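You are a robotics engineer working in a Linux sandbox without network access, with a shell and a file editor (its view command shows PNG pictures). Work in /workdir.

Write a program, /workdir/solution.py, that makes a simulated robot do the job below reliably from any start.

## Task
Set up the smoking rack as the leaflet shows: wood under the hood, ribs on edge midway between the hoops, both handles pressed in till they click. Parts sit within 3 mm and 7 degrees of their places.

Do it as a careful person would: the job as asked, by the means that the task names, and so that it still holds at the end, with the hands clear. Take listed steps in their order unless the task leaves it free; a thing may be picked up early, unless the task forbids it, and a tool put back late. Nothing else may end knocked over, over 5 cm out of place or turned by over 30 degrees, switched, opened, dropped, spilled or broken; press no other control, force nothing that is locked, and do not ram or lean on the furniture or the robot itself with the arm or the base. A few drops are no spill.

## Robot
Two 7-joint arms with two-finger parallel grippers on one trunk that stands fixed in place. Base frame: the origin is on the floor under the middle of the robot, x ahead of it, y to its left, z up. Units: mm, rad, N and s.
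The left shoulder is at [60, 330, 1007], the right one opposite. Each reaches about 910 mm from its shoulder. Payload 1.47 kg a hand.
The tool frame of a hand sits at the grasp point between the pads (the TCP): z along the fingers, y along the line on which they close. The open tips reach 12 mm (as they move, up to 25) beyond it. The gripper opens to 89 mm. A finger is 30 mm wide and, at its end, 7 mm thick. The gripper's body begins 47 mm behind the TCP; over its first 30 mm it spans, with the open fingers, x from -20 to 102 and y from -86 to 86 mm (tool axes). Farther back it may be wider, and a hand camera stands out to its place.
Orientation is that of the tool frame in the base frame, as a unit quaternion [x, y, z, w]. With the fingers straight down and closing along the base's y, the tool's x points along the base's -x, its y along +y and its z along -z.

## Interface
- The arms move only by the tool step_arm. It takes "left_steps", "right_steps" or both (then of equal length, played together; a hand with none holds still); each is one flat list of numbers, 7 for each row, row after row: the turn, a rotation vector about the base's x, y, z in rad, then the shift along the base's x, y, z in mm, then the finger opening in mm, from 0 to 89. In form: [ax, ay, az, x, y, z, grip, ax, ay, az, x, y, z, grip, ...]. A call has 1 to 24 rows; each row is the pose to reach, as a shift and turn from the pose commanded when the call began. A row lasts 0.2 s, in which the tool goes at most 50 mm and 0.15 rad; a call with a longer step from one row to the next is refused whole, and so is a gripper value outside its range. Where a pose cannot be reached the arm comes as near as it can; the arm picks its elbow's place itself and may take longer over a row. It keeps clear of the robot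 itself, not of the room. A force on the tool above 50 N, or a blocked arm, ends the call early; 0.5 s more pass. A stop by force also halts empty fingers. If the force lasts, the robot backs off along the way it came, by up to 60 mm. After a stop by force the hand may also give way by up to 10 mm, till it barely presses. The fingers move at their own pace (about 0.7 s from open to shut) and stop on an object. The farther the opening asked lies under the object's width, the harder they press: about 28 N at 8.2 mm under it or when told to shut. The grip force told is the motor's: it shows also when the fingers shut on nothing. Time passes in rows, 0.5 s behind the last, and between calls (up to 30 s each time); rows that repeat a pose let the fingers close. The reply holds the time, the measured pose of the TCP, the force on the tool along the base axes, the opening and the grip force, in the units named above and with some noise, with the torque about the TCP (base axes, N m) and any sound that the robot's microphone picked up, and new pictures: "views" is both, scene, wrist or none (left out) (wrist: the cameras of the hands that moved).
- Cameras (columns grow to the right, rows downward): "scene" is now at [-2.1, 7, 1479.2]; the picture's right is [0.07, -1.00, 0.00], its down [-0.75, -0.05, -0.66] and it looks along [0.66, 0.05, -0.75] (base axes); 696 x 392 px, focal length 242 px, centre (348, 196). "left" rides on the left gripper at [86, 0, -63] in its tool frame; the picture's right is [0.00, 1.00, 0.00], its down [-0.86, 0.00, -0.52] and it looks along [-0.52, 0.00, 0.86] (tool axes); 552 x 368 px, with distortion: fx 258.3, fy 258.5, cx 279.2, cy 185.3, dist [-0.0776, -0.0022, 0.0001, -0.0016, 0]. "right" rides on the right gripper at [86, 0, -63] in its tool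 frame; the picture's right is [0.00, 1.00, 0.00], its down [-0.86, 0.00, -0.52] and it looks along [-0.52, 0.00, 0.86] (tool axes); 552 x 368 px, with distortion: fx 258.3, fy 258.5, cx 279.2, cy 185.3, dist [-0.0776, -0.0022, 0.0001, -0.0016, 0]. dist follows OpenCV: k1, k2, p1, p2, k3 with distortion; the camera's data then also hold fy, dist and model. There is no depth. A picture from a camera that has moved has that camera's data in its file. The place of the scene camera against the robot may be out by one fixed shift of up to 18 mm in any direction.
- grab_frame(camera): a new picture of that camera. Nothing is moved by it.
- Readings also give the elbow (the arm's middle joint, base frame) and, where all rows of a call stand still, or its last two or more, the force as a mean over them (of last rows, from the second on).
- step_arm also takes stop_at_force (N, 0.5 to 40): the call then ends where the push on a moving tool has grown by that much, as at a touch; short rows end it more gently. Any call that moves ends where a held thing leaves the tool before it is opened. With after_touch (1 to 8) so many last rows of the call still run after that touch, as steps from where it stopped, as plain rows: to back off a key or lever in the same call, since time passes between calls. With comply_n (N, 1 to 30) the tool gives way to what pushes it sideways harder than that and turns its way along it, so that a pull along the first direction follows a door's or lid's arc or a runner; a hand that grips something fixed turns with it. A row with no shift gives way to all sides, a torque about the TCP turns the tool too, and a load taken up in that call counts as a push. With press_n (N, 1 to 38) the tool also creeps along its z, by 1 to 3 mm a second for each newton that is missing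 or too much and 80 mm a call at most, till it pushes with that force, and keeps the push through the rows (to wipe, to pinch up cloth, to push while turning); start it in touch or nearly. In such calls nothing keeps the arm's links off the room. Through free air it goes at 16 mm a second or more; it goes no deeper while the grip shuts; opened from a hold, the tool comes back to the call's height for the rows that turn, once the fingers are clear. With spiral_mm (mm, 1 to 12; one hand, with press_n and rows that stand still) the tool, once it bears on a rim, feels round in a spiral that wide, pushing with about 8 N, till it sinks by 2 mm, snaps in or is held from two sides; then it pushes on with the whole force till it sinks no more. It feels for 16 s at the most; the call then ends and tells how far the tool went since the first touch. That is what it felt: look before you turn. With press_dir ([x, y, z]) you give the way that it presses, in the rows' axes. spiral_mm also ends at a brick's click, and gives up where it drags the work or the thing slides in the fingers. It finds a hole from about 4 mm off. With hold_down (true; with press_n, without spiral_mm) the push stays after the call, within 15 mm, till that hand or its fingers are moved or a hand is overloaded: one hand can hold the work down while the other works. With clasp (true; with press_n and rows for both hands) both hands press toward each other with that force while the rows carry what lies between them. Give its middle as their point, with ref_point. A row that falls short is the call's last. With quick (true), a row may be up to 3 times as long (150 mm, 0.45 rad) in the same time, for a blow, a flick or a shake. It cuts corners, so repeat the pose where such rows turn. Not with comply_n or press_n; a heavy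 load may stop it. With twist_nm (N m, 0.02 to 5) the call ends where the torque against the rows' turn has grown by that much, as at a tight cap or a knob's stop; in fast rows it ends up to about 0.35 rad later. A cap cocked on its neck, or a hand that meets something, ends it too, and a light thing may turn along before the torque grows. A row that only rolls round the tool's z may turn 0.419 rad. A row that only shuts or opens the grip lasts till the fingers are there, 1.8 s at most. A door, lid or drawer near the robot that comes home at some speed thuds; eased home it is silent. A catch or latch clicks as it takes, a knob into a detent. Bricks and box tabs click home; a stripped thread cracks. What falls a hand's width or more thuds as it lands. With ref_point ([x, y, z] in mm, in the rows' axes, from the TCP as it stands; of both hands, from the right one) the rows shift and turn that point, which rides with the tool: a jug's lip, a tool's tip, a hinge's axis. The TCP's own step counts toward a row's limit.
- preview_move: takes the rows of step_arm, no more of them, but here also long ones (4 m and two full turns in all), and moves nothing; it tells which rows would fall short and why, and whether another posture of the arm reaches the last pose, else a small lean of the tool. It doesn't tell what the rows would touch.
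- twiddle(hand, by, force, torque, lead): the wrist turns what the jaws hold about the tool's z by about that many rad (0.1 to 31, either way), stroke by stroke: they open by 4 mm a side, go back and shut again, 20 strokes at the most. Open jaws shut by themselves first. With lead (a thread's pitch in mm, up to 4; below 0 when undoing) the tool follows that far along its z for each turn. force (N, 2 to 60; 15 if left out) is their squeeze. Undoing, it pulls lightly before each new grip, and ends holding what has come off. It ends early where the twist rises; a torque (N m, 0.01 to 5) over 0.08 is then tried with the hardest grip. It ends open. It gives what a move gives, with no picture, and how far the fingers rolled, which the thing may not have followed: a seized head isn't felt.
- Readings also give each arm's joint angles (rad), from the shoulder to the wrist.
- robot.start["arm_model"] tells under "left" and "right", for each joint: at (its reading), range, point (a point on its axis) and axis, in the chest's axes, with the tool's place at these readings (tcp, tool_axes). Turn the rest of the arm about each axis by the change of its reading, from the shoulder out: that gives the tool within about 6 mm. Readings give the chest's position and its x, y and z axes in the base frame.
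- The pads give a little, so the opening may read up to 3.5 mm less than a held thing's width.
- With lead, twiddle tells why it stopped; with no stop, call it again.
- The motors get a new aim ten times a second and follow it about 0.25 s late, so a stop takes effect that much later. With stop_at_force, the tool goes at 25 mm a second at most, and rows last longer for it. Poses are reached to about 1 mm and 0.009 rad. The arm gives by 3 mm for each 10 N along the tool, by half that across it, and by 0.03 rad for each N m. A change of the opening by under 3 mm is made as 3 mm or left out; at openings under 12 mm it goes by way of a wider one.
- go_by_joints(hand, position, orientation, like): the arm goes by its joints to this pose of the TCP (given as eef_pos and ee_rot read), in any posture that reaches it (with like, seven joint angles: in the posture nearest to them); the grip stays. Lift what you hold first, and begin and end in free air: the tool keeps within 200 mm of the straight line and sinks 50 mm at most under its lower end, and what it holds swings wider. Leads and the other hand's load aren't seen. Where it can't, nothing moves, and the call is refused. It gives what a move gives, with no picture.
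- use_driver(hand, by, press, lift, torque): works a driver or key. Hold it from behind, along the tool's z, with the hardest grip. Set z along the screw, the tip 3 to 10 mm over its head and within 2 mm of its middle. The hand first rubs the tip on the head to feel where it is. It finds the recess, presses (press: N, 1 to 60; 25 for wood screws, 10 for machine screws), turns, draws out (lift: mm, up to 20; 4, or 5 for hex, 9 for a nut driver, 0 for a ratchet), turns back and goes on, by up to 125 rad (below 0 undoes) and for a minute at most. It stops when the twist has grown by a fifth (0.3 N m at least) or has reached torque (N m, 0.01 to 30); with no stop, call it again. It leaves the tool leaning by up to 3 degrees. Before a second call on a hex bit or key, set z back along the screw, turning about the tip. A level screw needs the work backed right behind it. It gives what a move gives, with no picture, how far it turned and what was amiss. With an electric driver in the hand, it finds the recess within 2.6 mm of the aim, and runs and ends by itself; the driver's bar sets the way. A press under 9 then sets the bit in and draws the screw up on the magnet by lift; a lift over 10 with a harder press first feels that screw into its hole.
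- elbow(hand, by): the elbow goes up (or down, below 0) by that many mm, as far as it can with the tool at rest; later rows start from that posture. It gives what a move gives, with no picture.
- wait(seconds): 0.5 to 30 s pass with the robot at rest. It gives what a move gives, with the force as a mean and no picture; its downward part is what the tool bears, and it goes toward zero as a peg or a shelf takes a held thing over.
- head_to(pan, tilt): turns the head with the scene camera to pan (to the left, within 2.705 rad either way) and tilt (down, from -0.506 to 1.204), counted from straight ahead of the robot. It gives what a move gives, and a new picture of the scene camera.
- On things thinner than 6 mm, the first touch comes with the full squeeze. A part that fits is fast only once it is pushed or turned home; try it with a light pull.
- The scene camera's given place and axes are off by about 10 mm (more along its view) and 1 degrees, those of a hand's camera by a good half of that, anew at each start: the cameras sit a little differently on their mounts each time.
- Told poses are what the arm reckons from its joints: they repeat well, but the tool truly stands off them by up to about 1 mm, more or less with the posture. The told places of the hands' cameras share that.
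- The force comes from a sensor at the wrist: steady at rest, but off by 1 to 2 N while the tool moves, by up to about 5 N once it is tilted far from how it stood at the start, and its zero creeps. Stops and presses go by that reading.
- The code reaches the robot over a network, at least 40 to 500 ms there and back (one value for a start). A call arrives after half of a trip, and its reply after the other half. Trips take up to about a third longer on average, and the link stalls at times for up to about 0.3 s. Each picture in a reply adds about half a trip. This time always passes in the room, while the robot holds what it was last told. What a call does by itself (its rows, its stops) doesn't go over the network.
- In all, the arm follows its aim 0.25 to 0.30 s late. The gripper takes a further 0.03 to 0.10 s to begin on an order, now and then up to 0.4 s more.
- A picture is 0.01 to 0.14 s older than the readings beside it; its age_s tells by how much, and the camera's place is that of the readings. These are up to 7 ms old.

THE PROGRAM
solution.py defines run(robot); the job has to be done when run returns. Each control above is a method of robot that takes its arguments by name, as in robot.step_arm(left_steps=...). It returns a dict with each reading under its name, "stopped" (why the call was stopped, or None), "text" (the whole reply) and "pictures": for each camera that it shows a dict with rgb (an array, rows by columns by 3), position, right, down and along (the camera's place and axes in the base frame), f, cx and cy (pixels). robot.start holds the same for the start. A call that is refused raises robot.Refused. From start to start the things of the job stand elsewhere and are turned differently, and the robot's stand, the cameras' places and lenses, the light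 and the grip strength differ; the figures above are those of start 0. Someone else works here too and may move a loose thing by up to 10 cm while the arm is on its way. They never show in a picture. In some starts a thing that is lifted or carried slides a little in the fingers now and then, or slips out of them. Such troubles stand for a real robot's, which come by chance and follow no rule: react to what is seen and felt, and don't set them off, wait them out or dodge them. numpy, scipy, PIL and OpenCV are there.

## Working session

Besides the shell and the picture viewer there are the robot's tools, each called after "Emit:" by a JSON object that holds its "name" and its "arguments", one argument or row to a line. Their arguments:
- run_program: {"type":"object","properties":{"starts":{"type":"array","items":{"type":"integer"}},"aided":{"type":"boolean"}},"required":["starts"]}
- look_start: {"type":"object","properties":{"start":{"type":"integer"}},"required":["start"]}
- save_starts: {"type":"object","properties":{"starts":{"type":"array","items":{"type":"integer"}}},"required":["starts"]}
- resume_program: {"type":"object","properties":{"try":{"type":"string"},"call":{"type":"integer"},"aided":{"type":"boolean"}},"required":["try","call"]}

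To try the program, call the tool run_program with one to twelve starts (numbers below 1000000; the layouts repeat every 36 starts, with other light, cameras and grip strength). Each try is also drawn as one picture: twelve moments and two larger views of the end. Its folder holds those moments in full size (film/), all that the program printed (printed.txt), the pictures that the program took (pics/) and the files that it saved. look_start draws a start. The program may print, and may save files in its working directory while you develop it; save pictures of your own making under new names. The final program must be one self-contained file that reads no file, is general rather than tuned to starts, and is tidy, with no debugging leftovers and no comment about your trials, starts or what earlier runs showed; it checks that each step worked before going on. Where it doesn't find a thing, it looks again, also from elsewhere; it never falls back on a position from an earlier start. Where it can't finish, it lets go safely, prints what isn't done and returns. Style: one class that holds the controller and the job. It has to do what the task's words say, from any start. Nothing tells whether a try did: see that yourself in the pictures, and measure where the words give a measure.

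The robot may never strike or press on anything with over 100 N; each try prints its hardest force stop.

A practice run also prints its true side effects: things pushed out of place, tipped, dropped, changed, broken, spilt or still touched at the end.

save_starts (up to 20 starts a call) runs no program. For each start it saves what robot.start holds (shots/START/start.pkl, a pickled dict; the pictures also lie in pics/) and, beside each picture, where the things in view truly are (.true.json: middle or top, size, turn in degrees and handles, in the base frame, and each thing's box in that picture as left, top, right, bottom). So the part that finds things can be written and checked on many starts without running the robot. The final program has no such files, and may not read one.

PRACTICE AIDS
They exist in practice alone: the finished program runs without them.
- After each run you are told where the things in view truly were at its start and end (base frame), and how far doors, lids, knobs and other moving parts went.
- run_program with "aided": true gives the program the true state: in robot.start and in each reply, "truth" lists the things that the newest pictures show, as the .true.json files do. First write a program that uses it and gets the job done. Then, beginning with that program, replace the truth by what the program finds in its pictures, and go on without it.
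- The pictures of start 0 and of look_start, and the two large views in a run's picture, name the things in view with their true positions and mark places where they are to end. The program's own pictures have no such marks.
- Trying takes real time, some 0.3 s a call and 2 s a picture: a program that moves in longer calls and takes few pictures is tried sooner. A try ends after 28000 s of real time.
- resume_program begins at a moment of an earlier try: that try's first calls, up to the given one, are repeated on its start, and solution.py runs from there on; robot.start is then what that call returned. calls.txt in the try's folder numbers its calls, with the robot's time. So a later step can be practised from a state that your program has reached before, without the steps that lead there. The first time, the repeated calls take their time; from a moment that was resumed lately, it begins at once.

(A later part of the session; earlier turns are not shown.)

View /workdir/v/c0.png

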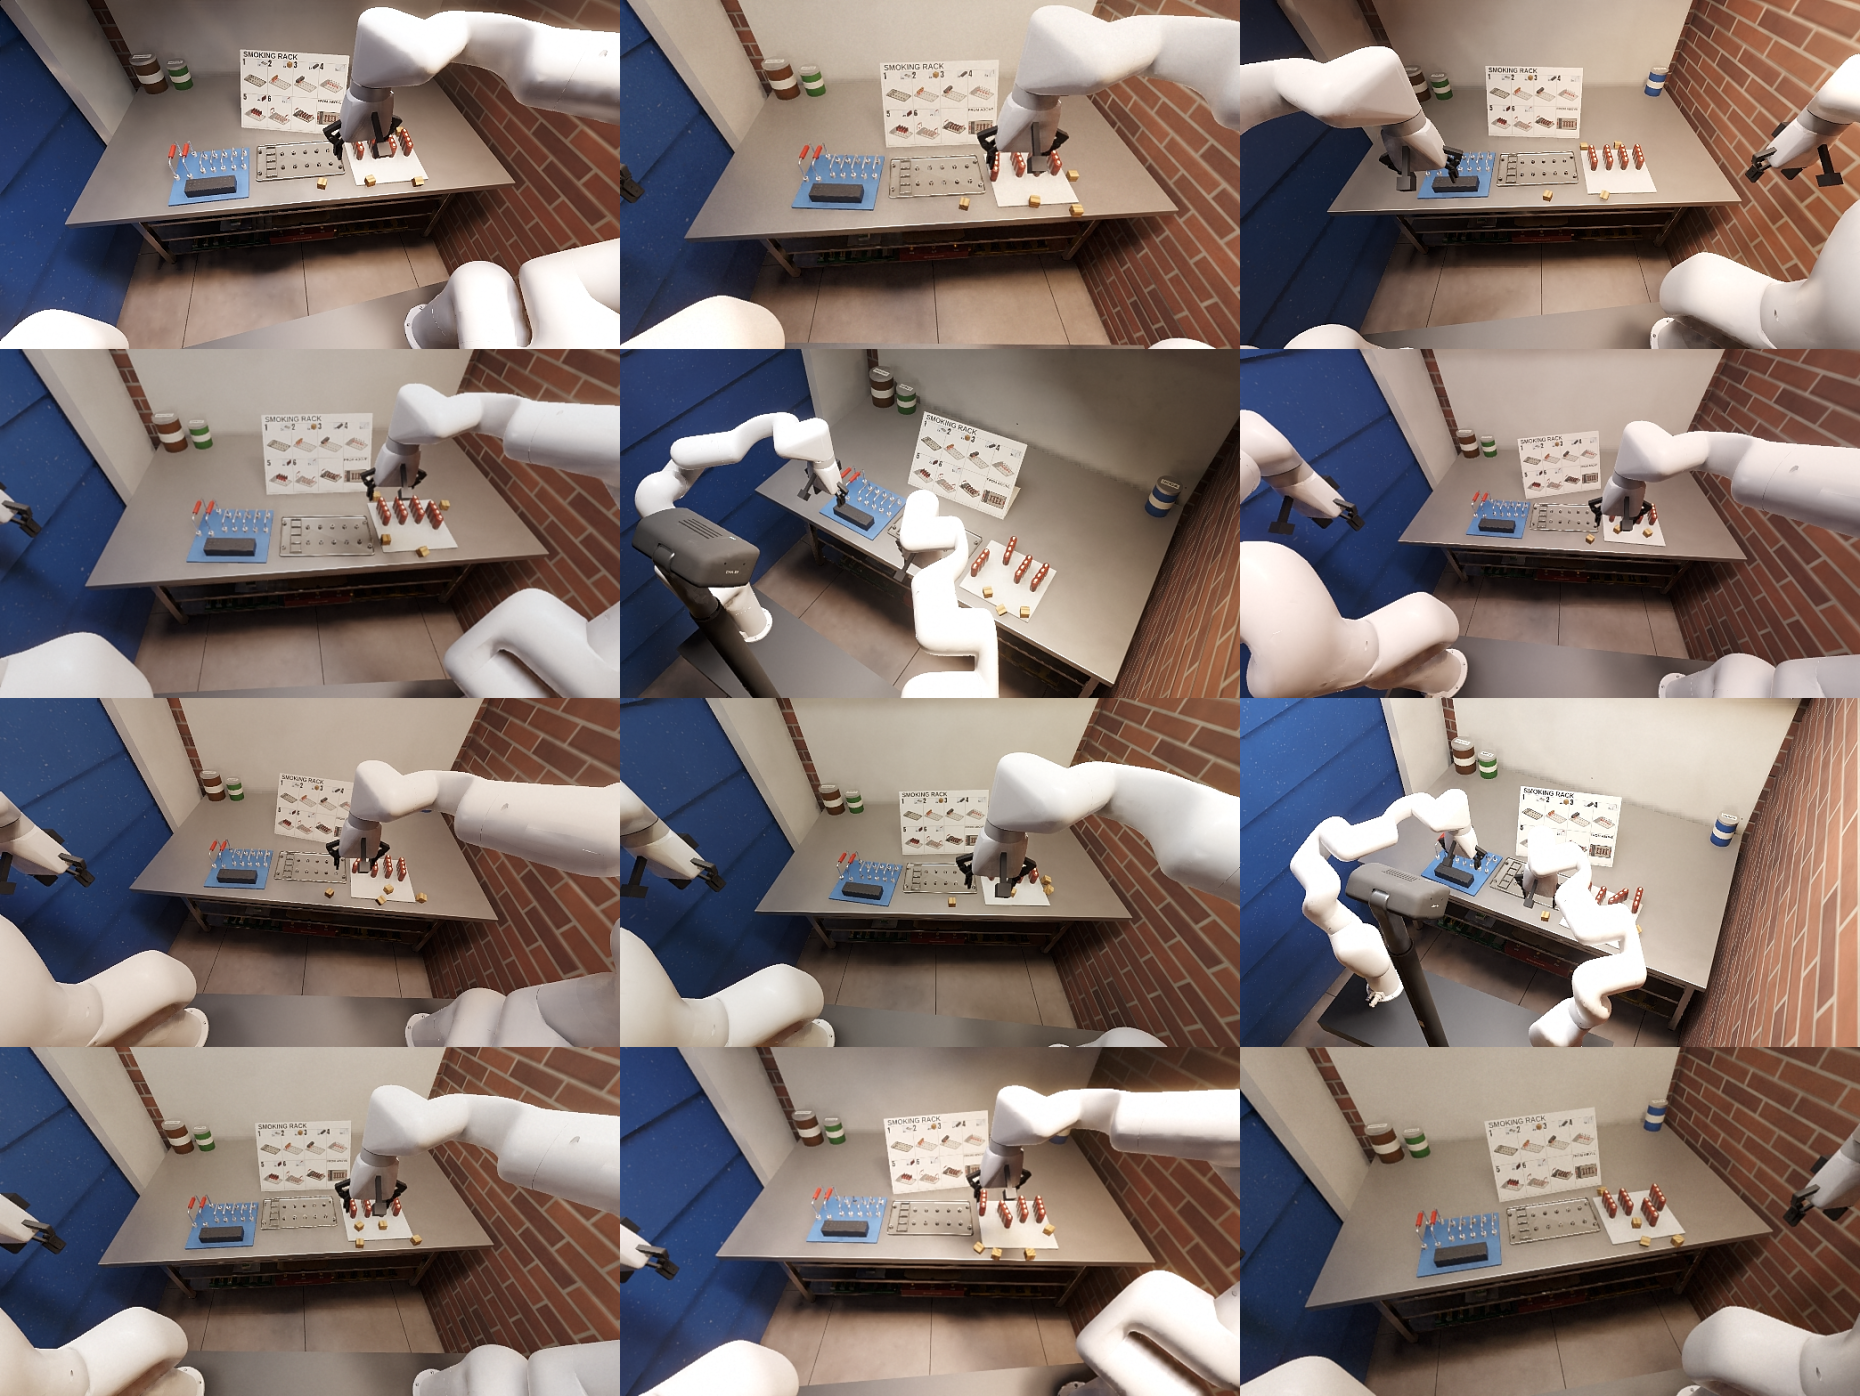

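View /workdir/v/c1.png

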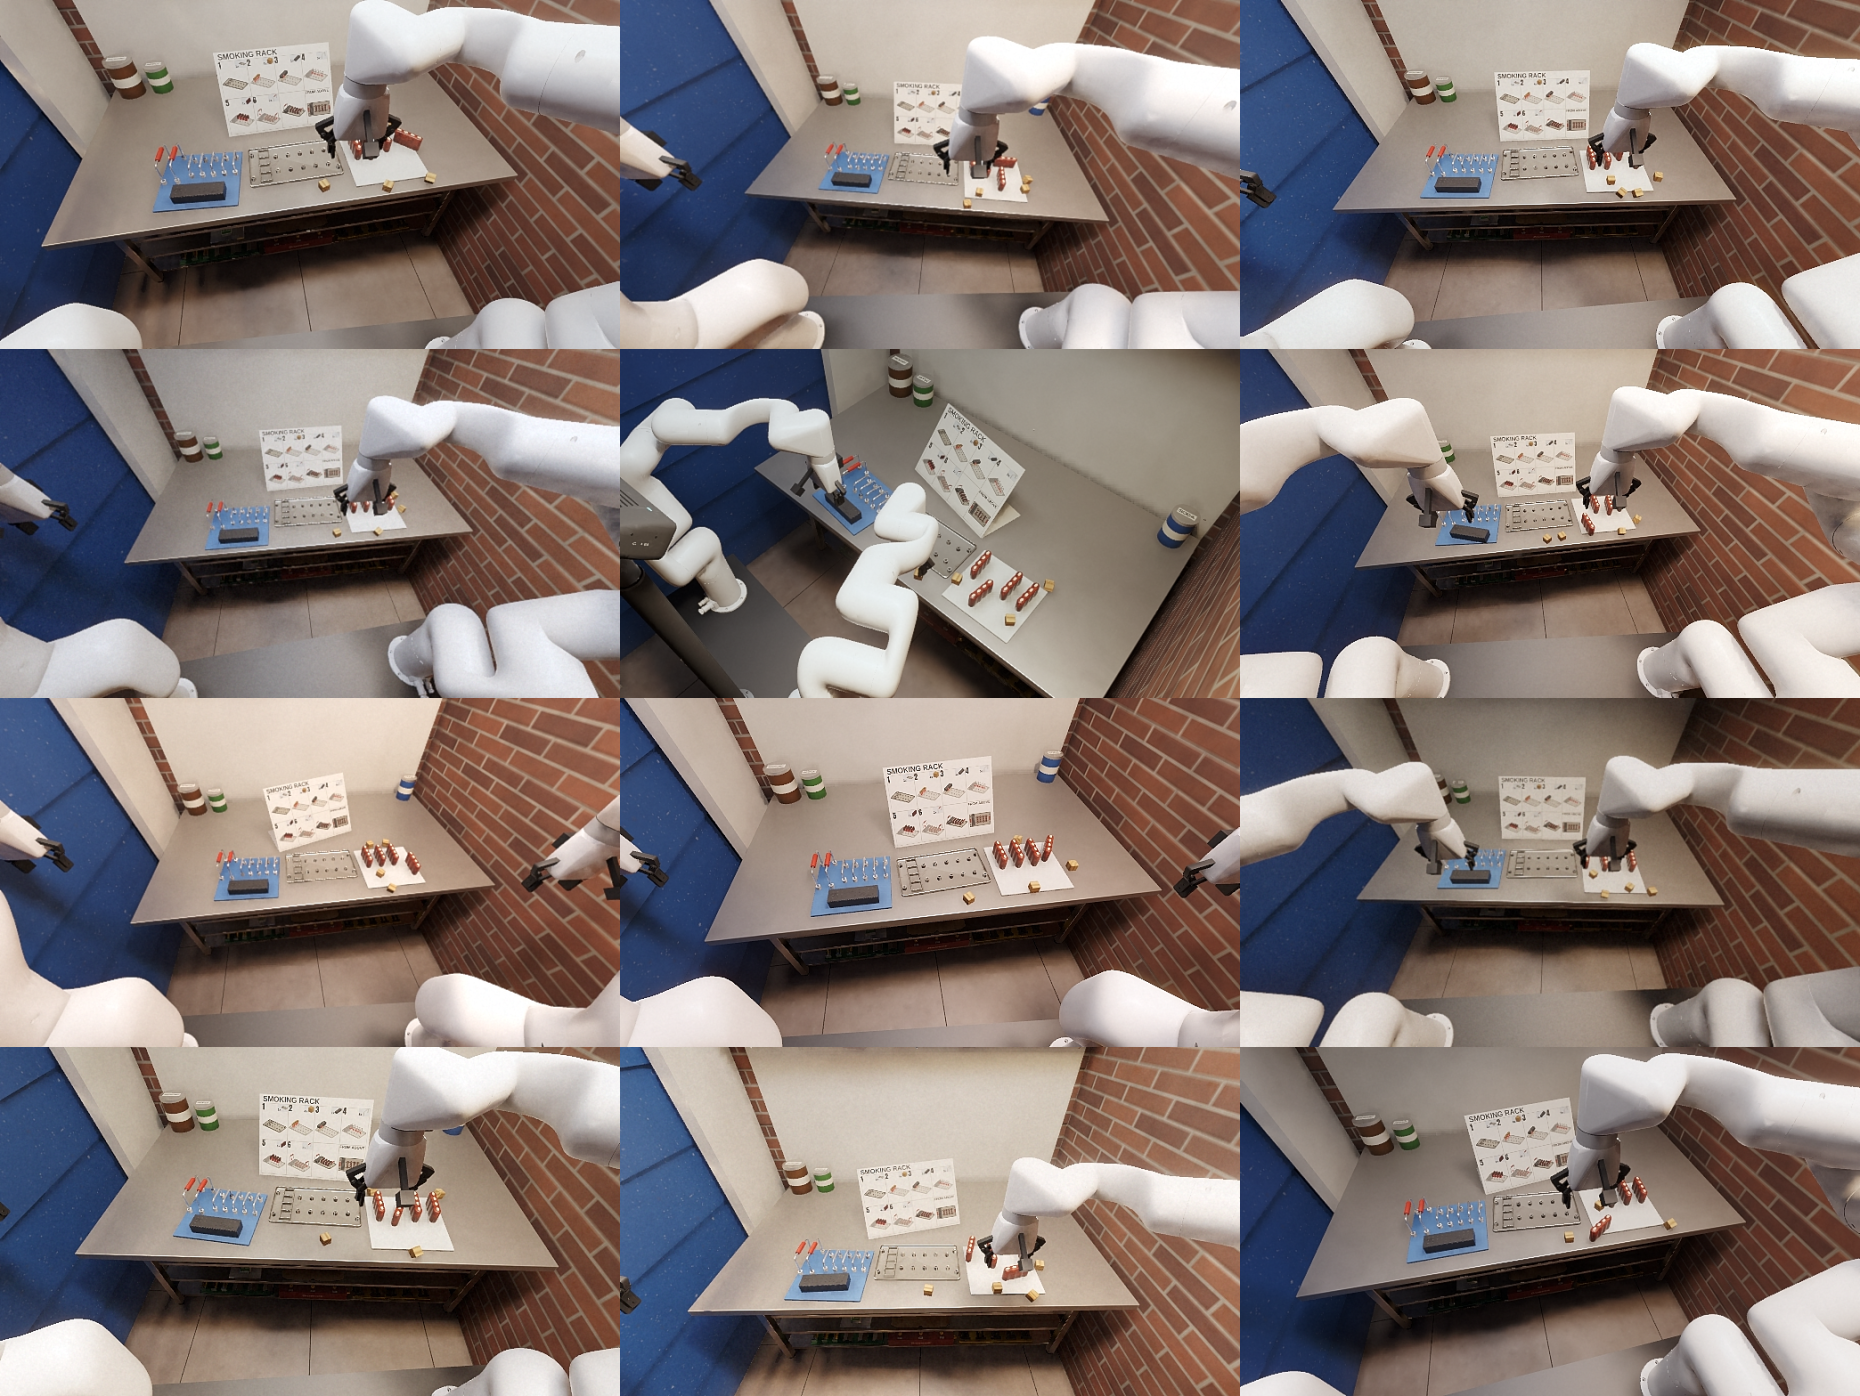

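```bash
cd /workdir; python - <<'E'
import cv2,numpy as np,json,pickle
import matplotlib
E
python - <<'E'
import cv2,numpy as np,json,pickle
names=set();sizes={}
tiles=[]
for i in list(range(36)):
    d=pickle.load(open(f'shots/{i}/start.pkl','rb'))
    T={}
    for c in ['scene','left','right']:
        for t in json.load(open(f'shots/{i}/pics/000_{c}.true.json'))['things']:
            T[(t['name'],tuple(t['centre']))]=t
            sizes.setdefault(t['name'],set()).add((tuple(t['size']),t['tilt'],tuple(t['foot_top_z'])))
    print(i,d['left_eef_pos'],d['left_ee_rot'],d['right_eef_pos'],d['right_ee_rot'],d['left_joint angles'],d['right_joint angles'])
    im=np.full((250,600,3),255,np.uint8)
    P=lambda x,y:(int(300-(y-50)*.5),int(245-(x-440)*.5))
    for t in T.values():
        a=np.radians(t['yaw']);u=np.array([np.cos(a),np.sin(a)]);v=np.array([-u[1],u[0]]);c=np.array(t['centre'][:2])
        pts=np.array([P(*(c+u*sx*t['size'][0]/2+v*sy*t['size'][1]/2)) for sx,sy in[(1,1),(1,-1),(-1,-1),(-1,1)]])
        cv2.polylines(im,[pts],True,(0,0,0),1)
    cv2.putText(im,str(i),(5,20),0,.7,(0,0,255),2);cv2.rectangle(im,(0,0),(599,249),(200,200,200))
    tiles.append(im)
for k in range(2): cv2.imwrite(f'v/l{k}.png',np.vstack([np.hstack(tiles[k*18+i*3:k*18+i*3+3]) for i in range(6)]))
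for n,s in sizes.items(): print(n,s)
E
```

```text
0 [450.0, 360.8, 1046.2] [0.0, 1.0, 0.0, 0.0] [415.7, -514.2, 1051.9] [0.0, 1.0, 0.0, 0.0] [1.452, -0.913, -1.019, 2.054, -0.744, 1.655, -2.546] [-0.728, -0.274, 0.218, 2.073, 0.059, 1.337, 2.609]
1 [343.1, 613.1, 1055.0] [0.001, 1.0, 0.0, -0.001] [435.9, -155.3, 1036.5] [0.0, 1.0, 0.0, 0.0] [-0.674, -0.269, -0.098, 2.065, -0.028, 1.346, 2.379] [1.152, -0.278, -0.634, 2.066, -0.169, 1.304, -2.56]
2 [472.6, 640.6, 1036.5] [0.0, 1.0, 0.0, 0.0] [477.0, -225.9, 999.7] [0.001, 1.0, 0.002, 0.0] [0.054, 0.169, -0.766, 1.688, 0.12, 1.332, 2.409] [1.681, -0.567, -1.197, 2.08, -0.539, 1.326, -2.452]
3 [452.7, 251.2, 1081.4] [0.0, 1.0, 0.001, 0.0] [441.7, -138.1, 1010.8] [0.001, 1.0, 0.0, 0.0] [1.127, -0.389, -0.756, 1.977, -0.265, 1.459, -2.702] [1.042, -0.195, -0.534, 2.093, -0.105, 1.22, -2.585]
4 [338.9, 617.5, 1090.6] [-0.001, 1.0, 0.0, 0.0] [369.8, -129.5, 1071.5] [0.0, 1.0, 0.0, 0.0] [-0.679, -0.262, -0.103, 1.958, -0.028, 1.445, 2.367] [1.026, -0.403, -0.363, 2.108, -0.141, 1.415, -2.429]
5 [432.1, 165.4, 1054.5] [-0.001, 1.0, -0.001, 0.0] [442.4, -136.9, 1050.0] [0.0, 1.0, 0.0, 0.0] [0.695, -0.255, -0.246, 2.046, -0.061, 1.342, -2.67] [1.133, -0.215, -0.599, 1.988, -0.124, 1.333, -2.569]
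6 [347.1, 609.8, 983.1] [0.001, 1.0, 0.0, 0.0] [460.4, -221.4, 1051.7] [0.0, 1.0, 0.0, 0.0] [-0.668, -0.241, -0.096, 2.246, -0.026, 1.134, 2.389] [1.614, -0.574, -1.054, 2.002, -0.494, 1.464, -2.445]
7 [456.2, 205.2, 1042.7] [0.0, 1.0, 0.0, 0.0] [376.6, -107.9, 1090.0] [0.0, 1.0, 0.0, 0.0] [1.241, -0.33, -0.81, 2.044, -0.244, 1.337, -2.623] [0.866, -0.316, -0.209, 2.002, -0.065, 1.449, -2.468]
8 [350.0, 606.6, 1037.1] [0.0, 1.0, 0.0, 0.0] [432.4, -164.9, 1055.7] [0.001, 1.0, 0.0, 0.0] [-0.658, -0.267, -0.093, 2.115, -0.026, 1.292, 2.402] [1.147, -0.311, -0.628, 2.037, -0.183, 1.361, -2.56]
9 [325.0, 630.1, 985.6] [0.0, 1.0, -0.001, 0.0] [441.3, -139.7, 996.6] [0.0, 1.0, 0.0, 0.0] [-0.302, -0.278, -0.499, 2.238, -0.143, 1.154, 2.416] [1.136, -0.204, -0.627, 2.129, -0.129, 1.182, -2.573]
10 [356.2, 599.8, 1051.0] [-0.001, 1.0, -0.001, 0.0] [596.8, -204.9, 985.5] [0.0, 1.0, 0.0, 0.0] [-0.695, -0.265, -0.038, 2.075, -0.009, 1.333, 2.412] [-0.719, 0.552, 1.216, 1.632, -0.529, 1.335, -2.564]
11 [318.6, 634.9, 1051.5] [0.0, 1.0, -0.002, 0.0] [385.0, -72.0, 1057.0] [0.0, 1.0, 0.0, 0.0] [-0.641, -0.274, -0.197, 2.073, -0.052, 1.339, 2.323] [0.735, -0.22, -0.058, 2.014, -0.012, 1.346, -2.461]
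12 [391.9, 554.9, 1066.5] [0.0, 1.0, 0.0, 0.001] [402.9, -227.0, 1049.4] [0.0, 1.0, 0.0, -0.001] [-0.951, -0.281, 0.304, 2.03, 0.086, 1.379, 2.468] [1.126, -0.545, -0.649, 2.192, -0.323, 1.408, -2.538]
13 [342.1, 614.6, 1054.9] [0.001, 1.0, 0.001, 0.0] [434.2, -162.3, 1050.8] [0.002, 1.0, 0.0, 0.0] [-0.679, -0.269, -0.096, 2.066, -0.028, 1.342, 2.375] [1.148, -0.3, -0.63, 2.044, -0.18, 1.344, -2.559]
14 [404.9, 224.3, 1043.2] [-0.001, 1.0, 0.001, -0.001] [355.6, -600.5, 1022.3] [0.0, 1.0, 0.0, 0.001] [1.222, -0.571, -0.719, 2.197, -0.368, 1.407, -2.491] [-0.644, -0.264, -0.087, 2.154, -0.023, 1.248, 2.419]
15 [458.1, 659.1, 995.6] [0.001, 1.0, 0.0, 0.0] [565.9, -256.4, 982.5] [0.001, 1.0, 0.0, 0.0] [-0.452, 0.141, -0.257, 1.791, 0.038, 1.213, 2.423] [-1.044, 0.482, 1.41, 1.819, -0.497, 1.278, -2.639]
16 [448.7, 288.7, 1040.6] [0.0, 1.0, -0.001, 0.0] [369.5, -129.3, 1074.1] [-0.001, 1.0, 0.0, 0.001] [1.534, -0.805, -1.016, 2.086, -0.66, 1.559, -2.44] [1.026, -0.403, -0.361, 2.101, -0.141, 1.421, -2.429]
17 [332.5, 623.7, 1062.9] [0.0, 1.0, 0.0, 0.0] [443.0, -134.5, 1020.9] [0.0, 1.0, 0.0, 0.0] [-0.707, -0.269, -0.099, 2.042, -0.028, 1.367, 2.342] [0.983, -0.182, -0.471, 2.059, -0.087, 1.248, -2.595]
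18 [342.9, 613.4, 1050.0] [0.0, 1.0, 0.0, 0.0] [444.8, -128.1, 1023.6] [0.0, 1.0, 0.0, 0.0] [-0.677, -0.267, -0.096, 2.079, -0.026, 1.33, 2.379] [0.876, -0.159, -0.367, 2.039, -0.059, 1.253, -2.608]
19 [334.8, 621.3, 1063.6] [0.0, 1.0, 0.0, 0.0] [376.5, -108.5, 1086.4] [0.0, 1.0, 0.0, 0.0] [-0.698, -0.269, -0.099, 2.04, -0.028, 1.367, 2.351] [0.934, -0.323, -0.267, 2.012, -0.086, 1.442, -2.45]
20 [427.0, 176.9, 1074.3] [0.001, 1.0, 0.0, 0.0] [372.6, -121.6, 1077.6] [0.001, 1.0, 0.001, 0.001] [0.681, -0.284, -0.244, 2.018, -0.068, 1.401, -2.686] [1.072, -0.384, -0.391, 2.072, -0.145, 1.428, -2.414]
21 [316.6, 637.8, 1036.7] [0.0, 1.0, 0.0, 0.0] [438.0, -149.4, 1050.2] [-0.001, 1.0, 0.0, 0.0] [-0.766, -0.265, -0.098, 2.115, -0.026, 1.292, 2.288] [1.147, -0.258, -0.62, 2.018, -0.154, 1.339, -2.564]
22 [346.3, 610.1, 995.6] [0.001, 1.0, 0.0, 0.0] [542.8, -198.7, 983.0] [0.0, 1.0, 0.0, 0.0] [-0.675, -0.251, -0.091, 2.218, -0.024, 1.173, 2.386] [-0.997, 0.45, 1.464, 1.864, -0.473, 1.262, -2.531]
23 [458.2, 657.2, 1007.8] [0.001, 1.0, -0.002, 0.0] [335.4, -620.8, 1035.1] [0.0, 1.0, 0.0, 0.0] [-0.447, 0.136, -0.258, 1.763, 0.038, 1.25, 2.424] [-0.661, -0.267, -0.134, 2.121, -0.037, 1.286, 2.361]
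24 [353.2, 602.6, 1061.9] [0.0, 1.0, 0.0, 0.0] [435.9, -155.5, 1054.3] [0.0, 1.0, 0.0, 0.0] [-0.637, -0.269, -0.098, 2.046, -0.026, 1.363, 2.417] [1.147, -0.279, -0.623, 2.019, -0.164, 1.353, -2.562]
25 [345.7, 610.3, 1057.6] [0.0, 1.0, -0.001, -0.001] [374.6, -113.1, 1080.6] [-0.001, 1.0, 0.0, -0.001] [-0.663, -0.269, -0.098, 2.058, -0.026, 1.353, 2.389] [0.934, -0.34, -0.272, 2.044, -0.091, 1.429, -2.454]
26 [341.4, 615.3, 1059.4] [-0.001, 1.0, 0.0, 0.0] [450.6, -215.5, 1012.9] [0.0, 1.0, 0.0, 0.0] [-0.679, -0.269, -0.099, 2.053, -0.026, 1.354, 2.375] [1.625, -0.625, -1.075, 2.122, -0.552, 1.381, -2.382]
27 [484.5, 623.8, 1025.5] [0.0, 1.0, 0.0, 0.0] [401.9, -230.8, 1054.2] [0.001, 1.0, 0.0, 0.001] [-0.342, 0.133, -0.283, 1.717, 0.038, 1.295, 2.51] [1.121, -0.559, -0.646, 2.187, -0.328, 1.424, -2.538]
28 [421.4, 191.7, 1068.0] [0.0, 1.0, 0.0, 0.0] [445.4, -124.3, 1021.1] [0.0, 1.0, 0.001, 0.0] [1.264, -0.443, -0.719, 2.059, -0.29, 1.431, -2.506] [0.785, -0.145, -0.278, 2.037, -0.04, 1.244, -2.618]
29 [395.5, 241.0, 1066.9] [0.0, 1.0, 0.0, 0.0] [426.9, -179.1, 1077.5] [0.001, 1.0, 0.0, 0.0] [1.204, -0.634, -0.688, 2.166, -0.386, 1.496, -2.492] [1.66, -0.59, -0.946, 1.984, -0.469, 1.536, -2.32]
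30 [458.4, 657.3, 1061.1] [0.0, 1.0, 0.0, -0.001] [335.9, -620.2, 1061.9] [0.0, 1.0, 0.001, 0.0] [-0.236, 0.143, -0.494, 1.616, 0.068, 1.401, 2.405] [-0.497, -0.278, -0.271, 2.044, -0.075, 1.368, 2.398]
31 [458.6, 658.2, 989.7] [0.0, 1.0, 0.0, 0.0] [336.1, -620.2, 1020.4] [0.0, 1.0, 0.0, 0.0] [-0.449, 0.145, -0.258, 1.805, 0.04, 1.196, 2.424] [-0.663, -0.264, -0.133, 2.159, -0.037, 1.244, 2.363]
32 [455.9, 277.1, 1003.7] [0.0, 1.0, -0.001, 0.0] [437.8, -150.4, 1019.4] [0.0, 1.0, 0.0, 0.0] [1.541, -0.754, -1.089, 2.157, -0.658, 1.429, -2.442] [1.157, -0.255, -0.642, 2.1, -0.161, 1.251, -2.56]
33 [444.1, 675.0, 1030.6] [0.0, 1.0, 0.0, 0.0] [421.2, -191.8, 1055.9] [0.0, 1.0, 0.0, -0.001] [-0.391, 0.136, -0.368, 1.705, 0.051, 1.311, 2.374] [1.145, -0.407, -0.642, 2.096, -0.244, 1.384, -2.552]
34 [340.9, 615.1, 1053.6] [-0.002, 1.0, -0.001, 0.0] [477.7, -230.2, 985.8] [-0.002, 1.0, 0.0, 0.001] [-0.679, -0.267, -0.099, 2.068, -0.026, 1.342, 2.374] [1.665, -0.557, -1.215, 2.115, -0.543, 1.283, -2.468]
35 [490.8, 614.2, 1014.7] [-0.001, 1.0, 0.0, 0.0] [409.7, -215.8, 1059.2] [0.001, 1.0, -0.001, 0.0] [-0.209, 0.141, -0.403, 1.745, 0.058, 1.267, 2.517] [1.546, -0.717, -0.878, 2.115, -0.532, 1.541, -2.313]
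smoking pan {((320.0, 180.0, 19.0), 0, (740.0, 759.0))}
hickory chunk {((29.0, 29.0, 29.0), 28, (740.0, 779.0)), ((29.0, 29.0, 29.0), 35, (740.0, 780.0)), ((29.0, 29.0, 29.0), 21, (740.0, 778.0)), ((29.0, 29.0, 29.0), 17, (740.0, 779.0)), ((29.0, 29.0, 29.0), 20, (740.0, 777.0)), ((29.0, 29.0, 29.0), 23, (740.0, 778.0)), ((29.0, 29.0, 29.0), 30, (740.0, 780.0)), ((29.0, 29.0, 29.0), 32, (740.0, 780.0)), ((29.0, 29.0, 29.0), 25, (740.0, 779.0)), ((29.0, 29.0, 29.0), 19, (740.0, 781.0)), ((29.0, 29.0, 29.0), 16, (740.0, 779.0)), ((29.0, 29.0, 29.0), 21, (740.0, 781.0)), ((29.0, 29.0, 29.0), 0, (750.0, 779.0)), ((29.0, 29.0, 29.0), 22, (740.0, 782.0)), ((29.0, 29.0, 29.0), 0, (740.0, 769.0)), ((29.0, 29.0, 29.0), 27, (740.0, 779.0)), ((29.0, 29.0, 29.0), 21, (740.0, 777.0)), ((29.0, 29.0, 29.0), 29, (740.0, 779.0)), ((29.0, 29.0, 29.0), 24, (740.0, 778.0)), ((29.0, 29.0, 29.0), 22, (740.0, 778.0)), ((29.0, 29.0, 29.0), 90, (740.0, 769.0)), ((29.0, 29.0, 29.0), 18, (740.0, 780.0)), ((29.0, 29.0, 29.0), 33, (740.0, 780.0)), ((29.0, 29.0, 29.0), 26, (740.0, 779.0)), ((29.0, 29.0, 29.0), 20, (740.0, 781.0))}
smoke hood {((49.0, 159.0, 37.0), 0, (750.0, 787.0))}
wire hoop {((6.0, 77.0, 50.0), 0, (750.0, 800.0))}
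rib portion {((24.0, 100.0, 58.0), 0, (750.0, 808.0)), ((24.0, 100.0, 58.0), 0, (740.0, 798.0))}
carrying handle {((16.0, 117.0, 88.0), 0, (750.0, 838.0))}Traceback (most recent call last):
  File "<stdin>", line 2, in <module>
ModuleNotFoundError: No module named 'matplotlib'
```

View /workdir/v/l0.png

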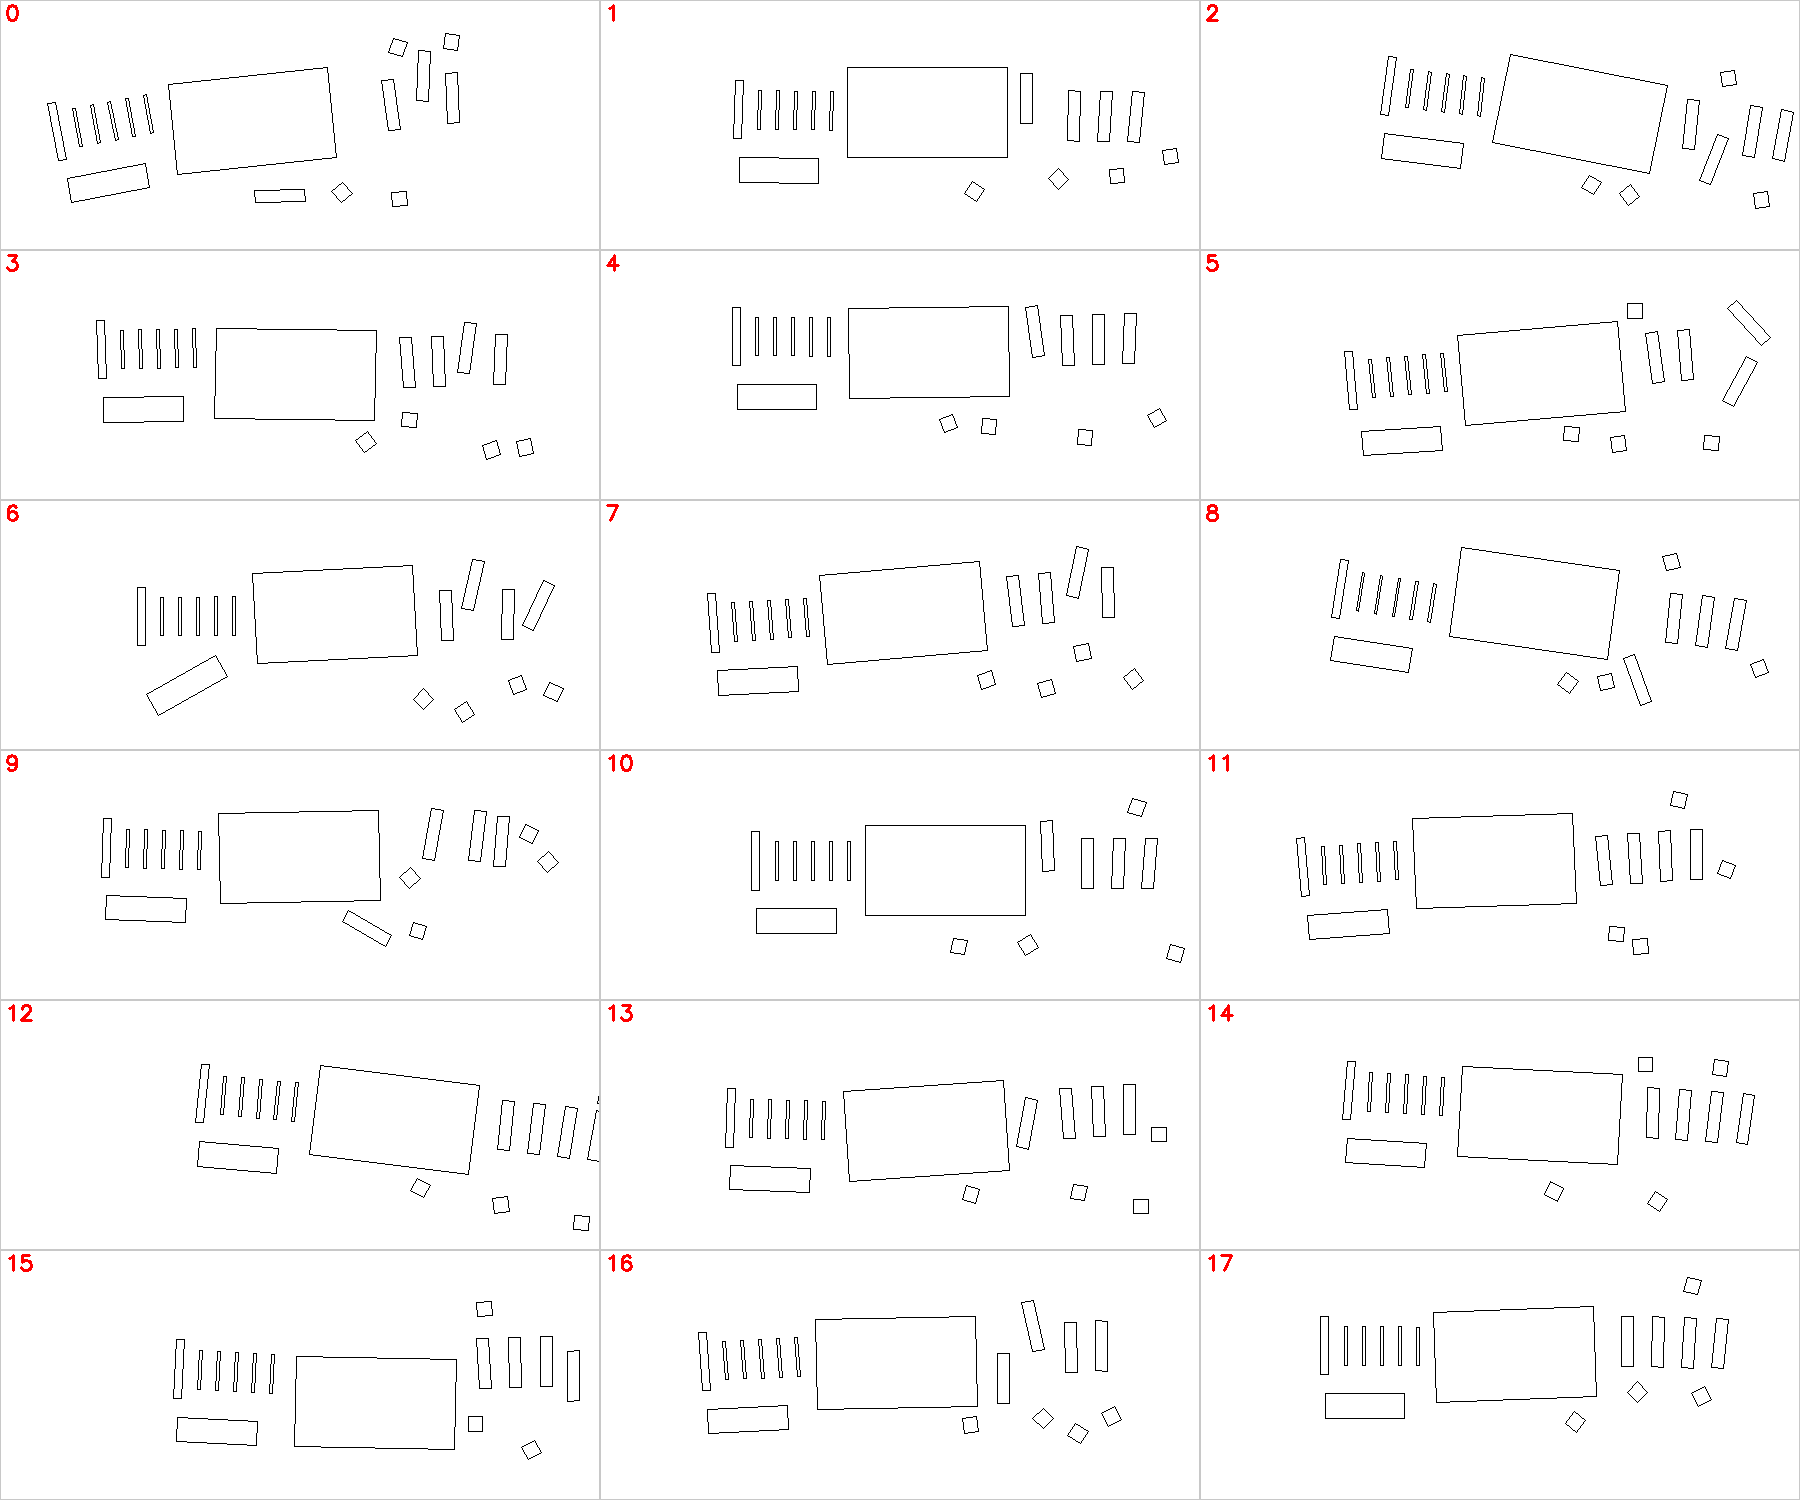

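View /workdir/v/l1.png

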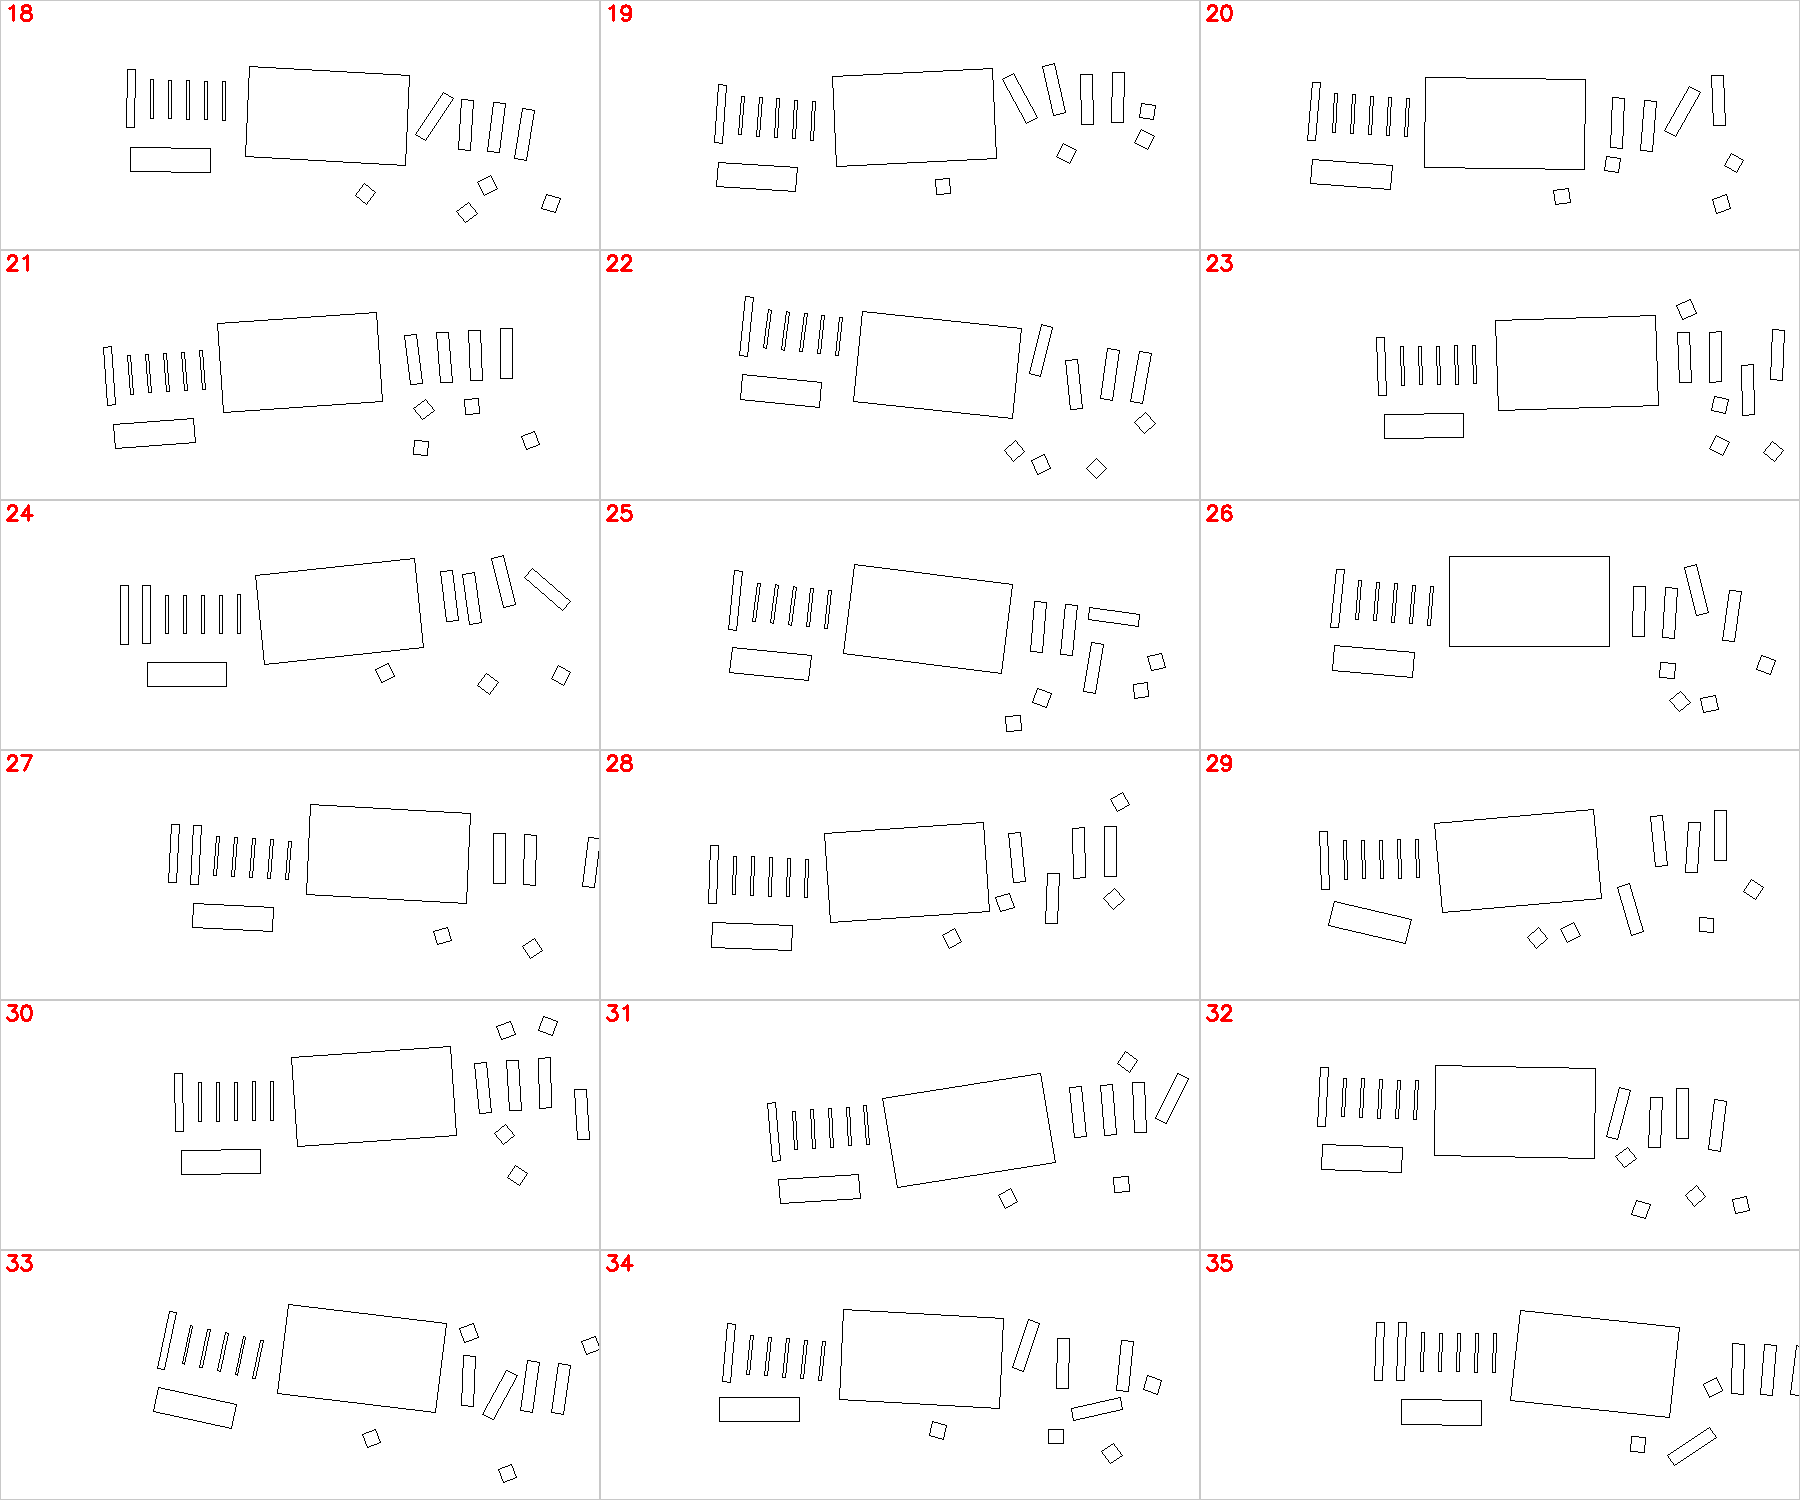

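```bash
cd /workdir; cat > lib.py <<'E'
import numpy as np, cv2, json, pickle, glob
from scipy.spatial.transform import Rotation as Rot
def ray(p,uv):
    uv=np.atleast_2d(np.array(uv,float))
    if 'dist' in p:
        K=np.array([[p['f'],0,p['cx']],[0,p['fy'],p['cy']],[0,0,1]])
        n=cv2.undistortPointsIter(uv[:,None],K,np.array(p['dist'],float),None,None,(3,50,1e-9))[:,0]
    else: n=(uv-[p['cx'],p['cy']])/p['f']
    return n[:,:1]*np.array(p['right'])+n[:,1:]*np.array(p['down'])+np.array(p['along'])
def onz(p,uv,z):
    d=ray(p,uv);o=np.array(p['position'])
    return o+d*((z-o[2])/d[:,2:])
def load(path):
    p=json.load(open(path.replace('.png','.json')));p['rgb']=cv2.imread(path)[...,::-1].copy();return p
E
python - <<'E'
from lib import *
p=load('shots/0/pics/000_scene.png')
print(onz(p,[(270,165.6),(363,163)],740))
o=np.array(p['position'])
for z in (850,900,950,1000):
    q=onz(p,[(261,93),(363,92)],z);print(z,q,np.linalg.norm(q[0]-q[1]))
E
cat > base.py <<'E'
import numpy as np, cv2, pickle
from scipy.spatial.transform import Rotation as Rot
DOWN=Rot.from_quat([0,1,0,0])
def ori(yaw=0,pitch=0,roll=0):
    return Rot.from_euler('z',yaw,degrees=True)*Rot.from_euler('y',pitch,degrees=True)*Rot.from_euler('x',roll,degrees=True)*DOWN
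class B:
    def __init__(s,robot):
        s.r=robot;s.st=robot.start;s.grip={h:s.st[h+'_opening'] for h in('left','right')};s.log=[]
    def pos(s,h): return np.array(s.st[h+'_eef_pos'])
    def rot(s,h): return Rot.from_quat(s.st[h+'_ee_rot'])
    def go(s,h,p=None,R=None,g=None,v=40,hold=0,**k):
        p=s.pos(h) if p is None else np.array(p,float)
        R=s.rot(h) if R is None else R
        if g is not None: s.grip[h]=g
        d=p-s.pos(h);w=(R*s.rot(h).inv()).as_rotvec()
        n=int(max(1,np.ceil(np.linalg.norm(d)/v),np.ceil(np.linalg.norm(w)/.14)))
        if n+hold>24:
            s.go(h,s.pos(h)+d/2,Rot.from_rotvec(w/2)*s.rot(h),v=v,**k);return s.go(h,p,R,v=v,hold=hold,**k)
        rows=[]
        for i in list(range(1,n+1))+[n]*hold: rows+=[*map(float,w*i/n),*map(float,d*i/n),float(min(89,s.grip[h]))]
        s.st=s.r.step_arm(**{h+'_steps':rows},**k)
        e=s.pos(h)-p;ew=(s.rot(h)*R.inv()).as_rotvec()
        print(h,'t',s.st['t'],'to',p.round(1),'err',e.round(1),np.degrees(ew).round(2),'F',s.st[h+'_ft_force'],'M',s.st[h+'_moment'],'open',s.st[h+'_opening'],s.st[h+'_gripper_force'],'J',s.st[h+'_joint angles'],s.st['stopped'] or '', s.st.get('sound',''))
        return s.st
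    def snap(s,h,tag=''):
        r=s.r.grab_frame(camera=h)
        p=dict(r['pictures'][h]);p['tag']=tag
        if h!='scene': p['tcp']=s.pos(h);p['quat']=s.rot(h).as_quat();p['open']=s.st[h+'_opening']
        p['hand']=h;p['truth']=r.get('truth')
        s.log.append(p);return p
    def save(s,n='log.pkl'): pickle.dump(s.log,open(n,'wb'))
E
cat > ex1.py <<'E'
def run(robot):
    b=B(robot)
    print(robot.start.keys())
    L='left'
    b.go(L,(700,230,1050),ori(0,0),hold=2); print(b.st['text']); b.snap(L)
    r=robot.grab_frame(camera='scene');print(r.keys(),r['text'])
    for y in (260,160,70):
        b.go(L,(760,y,1010),ori(6,-15),hold=1);b.snap(L)
        b.go(L,(750,y,900),ori(6,-15),hold=1);b.snap(L)
    b.go(L,(688,145,950),ori(6,0),hold=1);b.snap(L)
    b.go(L,(660,145,930),ori(6,25),hold=1);b.snap(L)
    for y in (250,150,50):
        b.go(L,(680,y,820),ori(6,0),hold=1);b.snap(L)
        b.go(L,(640,y,830),ori(6,25),hold=1);b.snap(L)
    b.go(L,(640,200,930),ori(6,25),hold=1)
    b.go(L,(600,450,930),ori(11,25),hold=1);b.snap(L)
    b.go(L,(688,424,860),ori(11,0),hold=1);b.snap(L)
    b.go(L,(660,550,890),ori(11,0),hold=1);b.snap(L)
    b.go(L,(660,550,890),ori(60,0),hold=1);b.snap(L)
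    b.go(L,(564,433,870),ori(60,0),hold=1);b.snap(L)
    b.go(L,(564,433,870),ori(0,0),hold=1);b.snap(L)
    R='right'
    b.go(R,(650,-200,1000),ori(0,20),hold=1);b.snap(R)
    b.go(R,(720,-132,880),ori(0,0),hold=1);b.snap(R)
    b.go(R,(538,90,880),ori(0,0),hold=1);b.snap(R)
    b.go(R,(545,-34,820),ori(0,0),hold=1);b.snap(R)
    b.save()
E
cat base.py ex1.py > solution.py
```

```text
[[807.59089529 421.36546984 740.        ]
 [855.24890471  -2.75861433 740.        ]]
850 [[1276.24238375  579.58442727  850.        ]
 [1327.48453348   15.90280578  850.        ]] 566.0059437090671
900 [[1174.65764251  534.08343972  900.        ]
 [1221.82778416   15.19533552  900.        ]] 521.0277218631463
950 [[1073.07290127  488.58245218  950.        ]
 [1116.17103483   14.48786525  950.        ]] 476.04950001722545
1000 [[ 971.48816003  443.08146463 1000.        ]
 [1010.51428551   13.78039499 1000.        ]] 431.0712781713048
```

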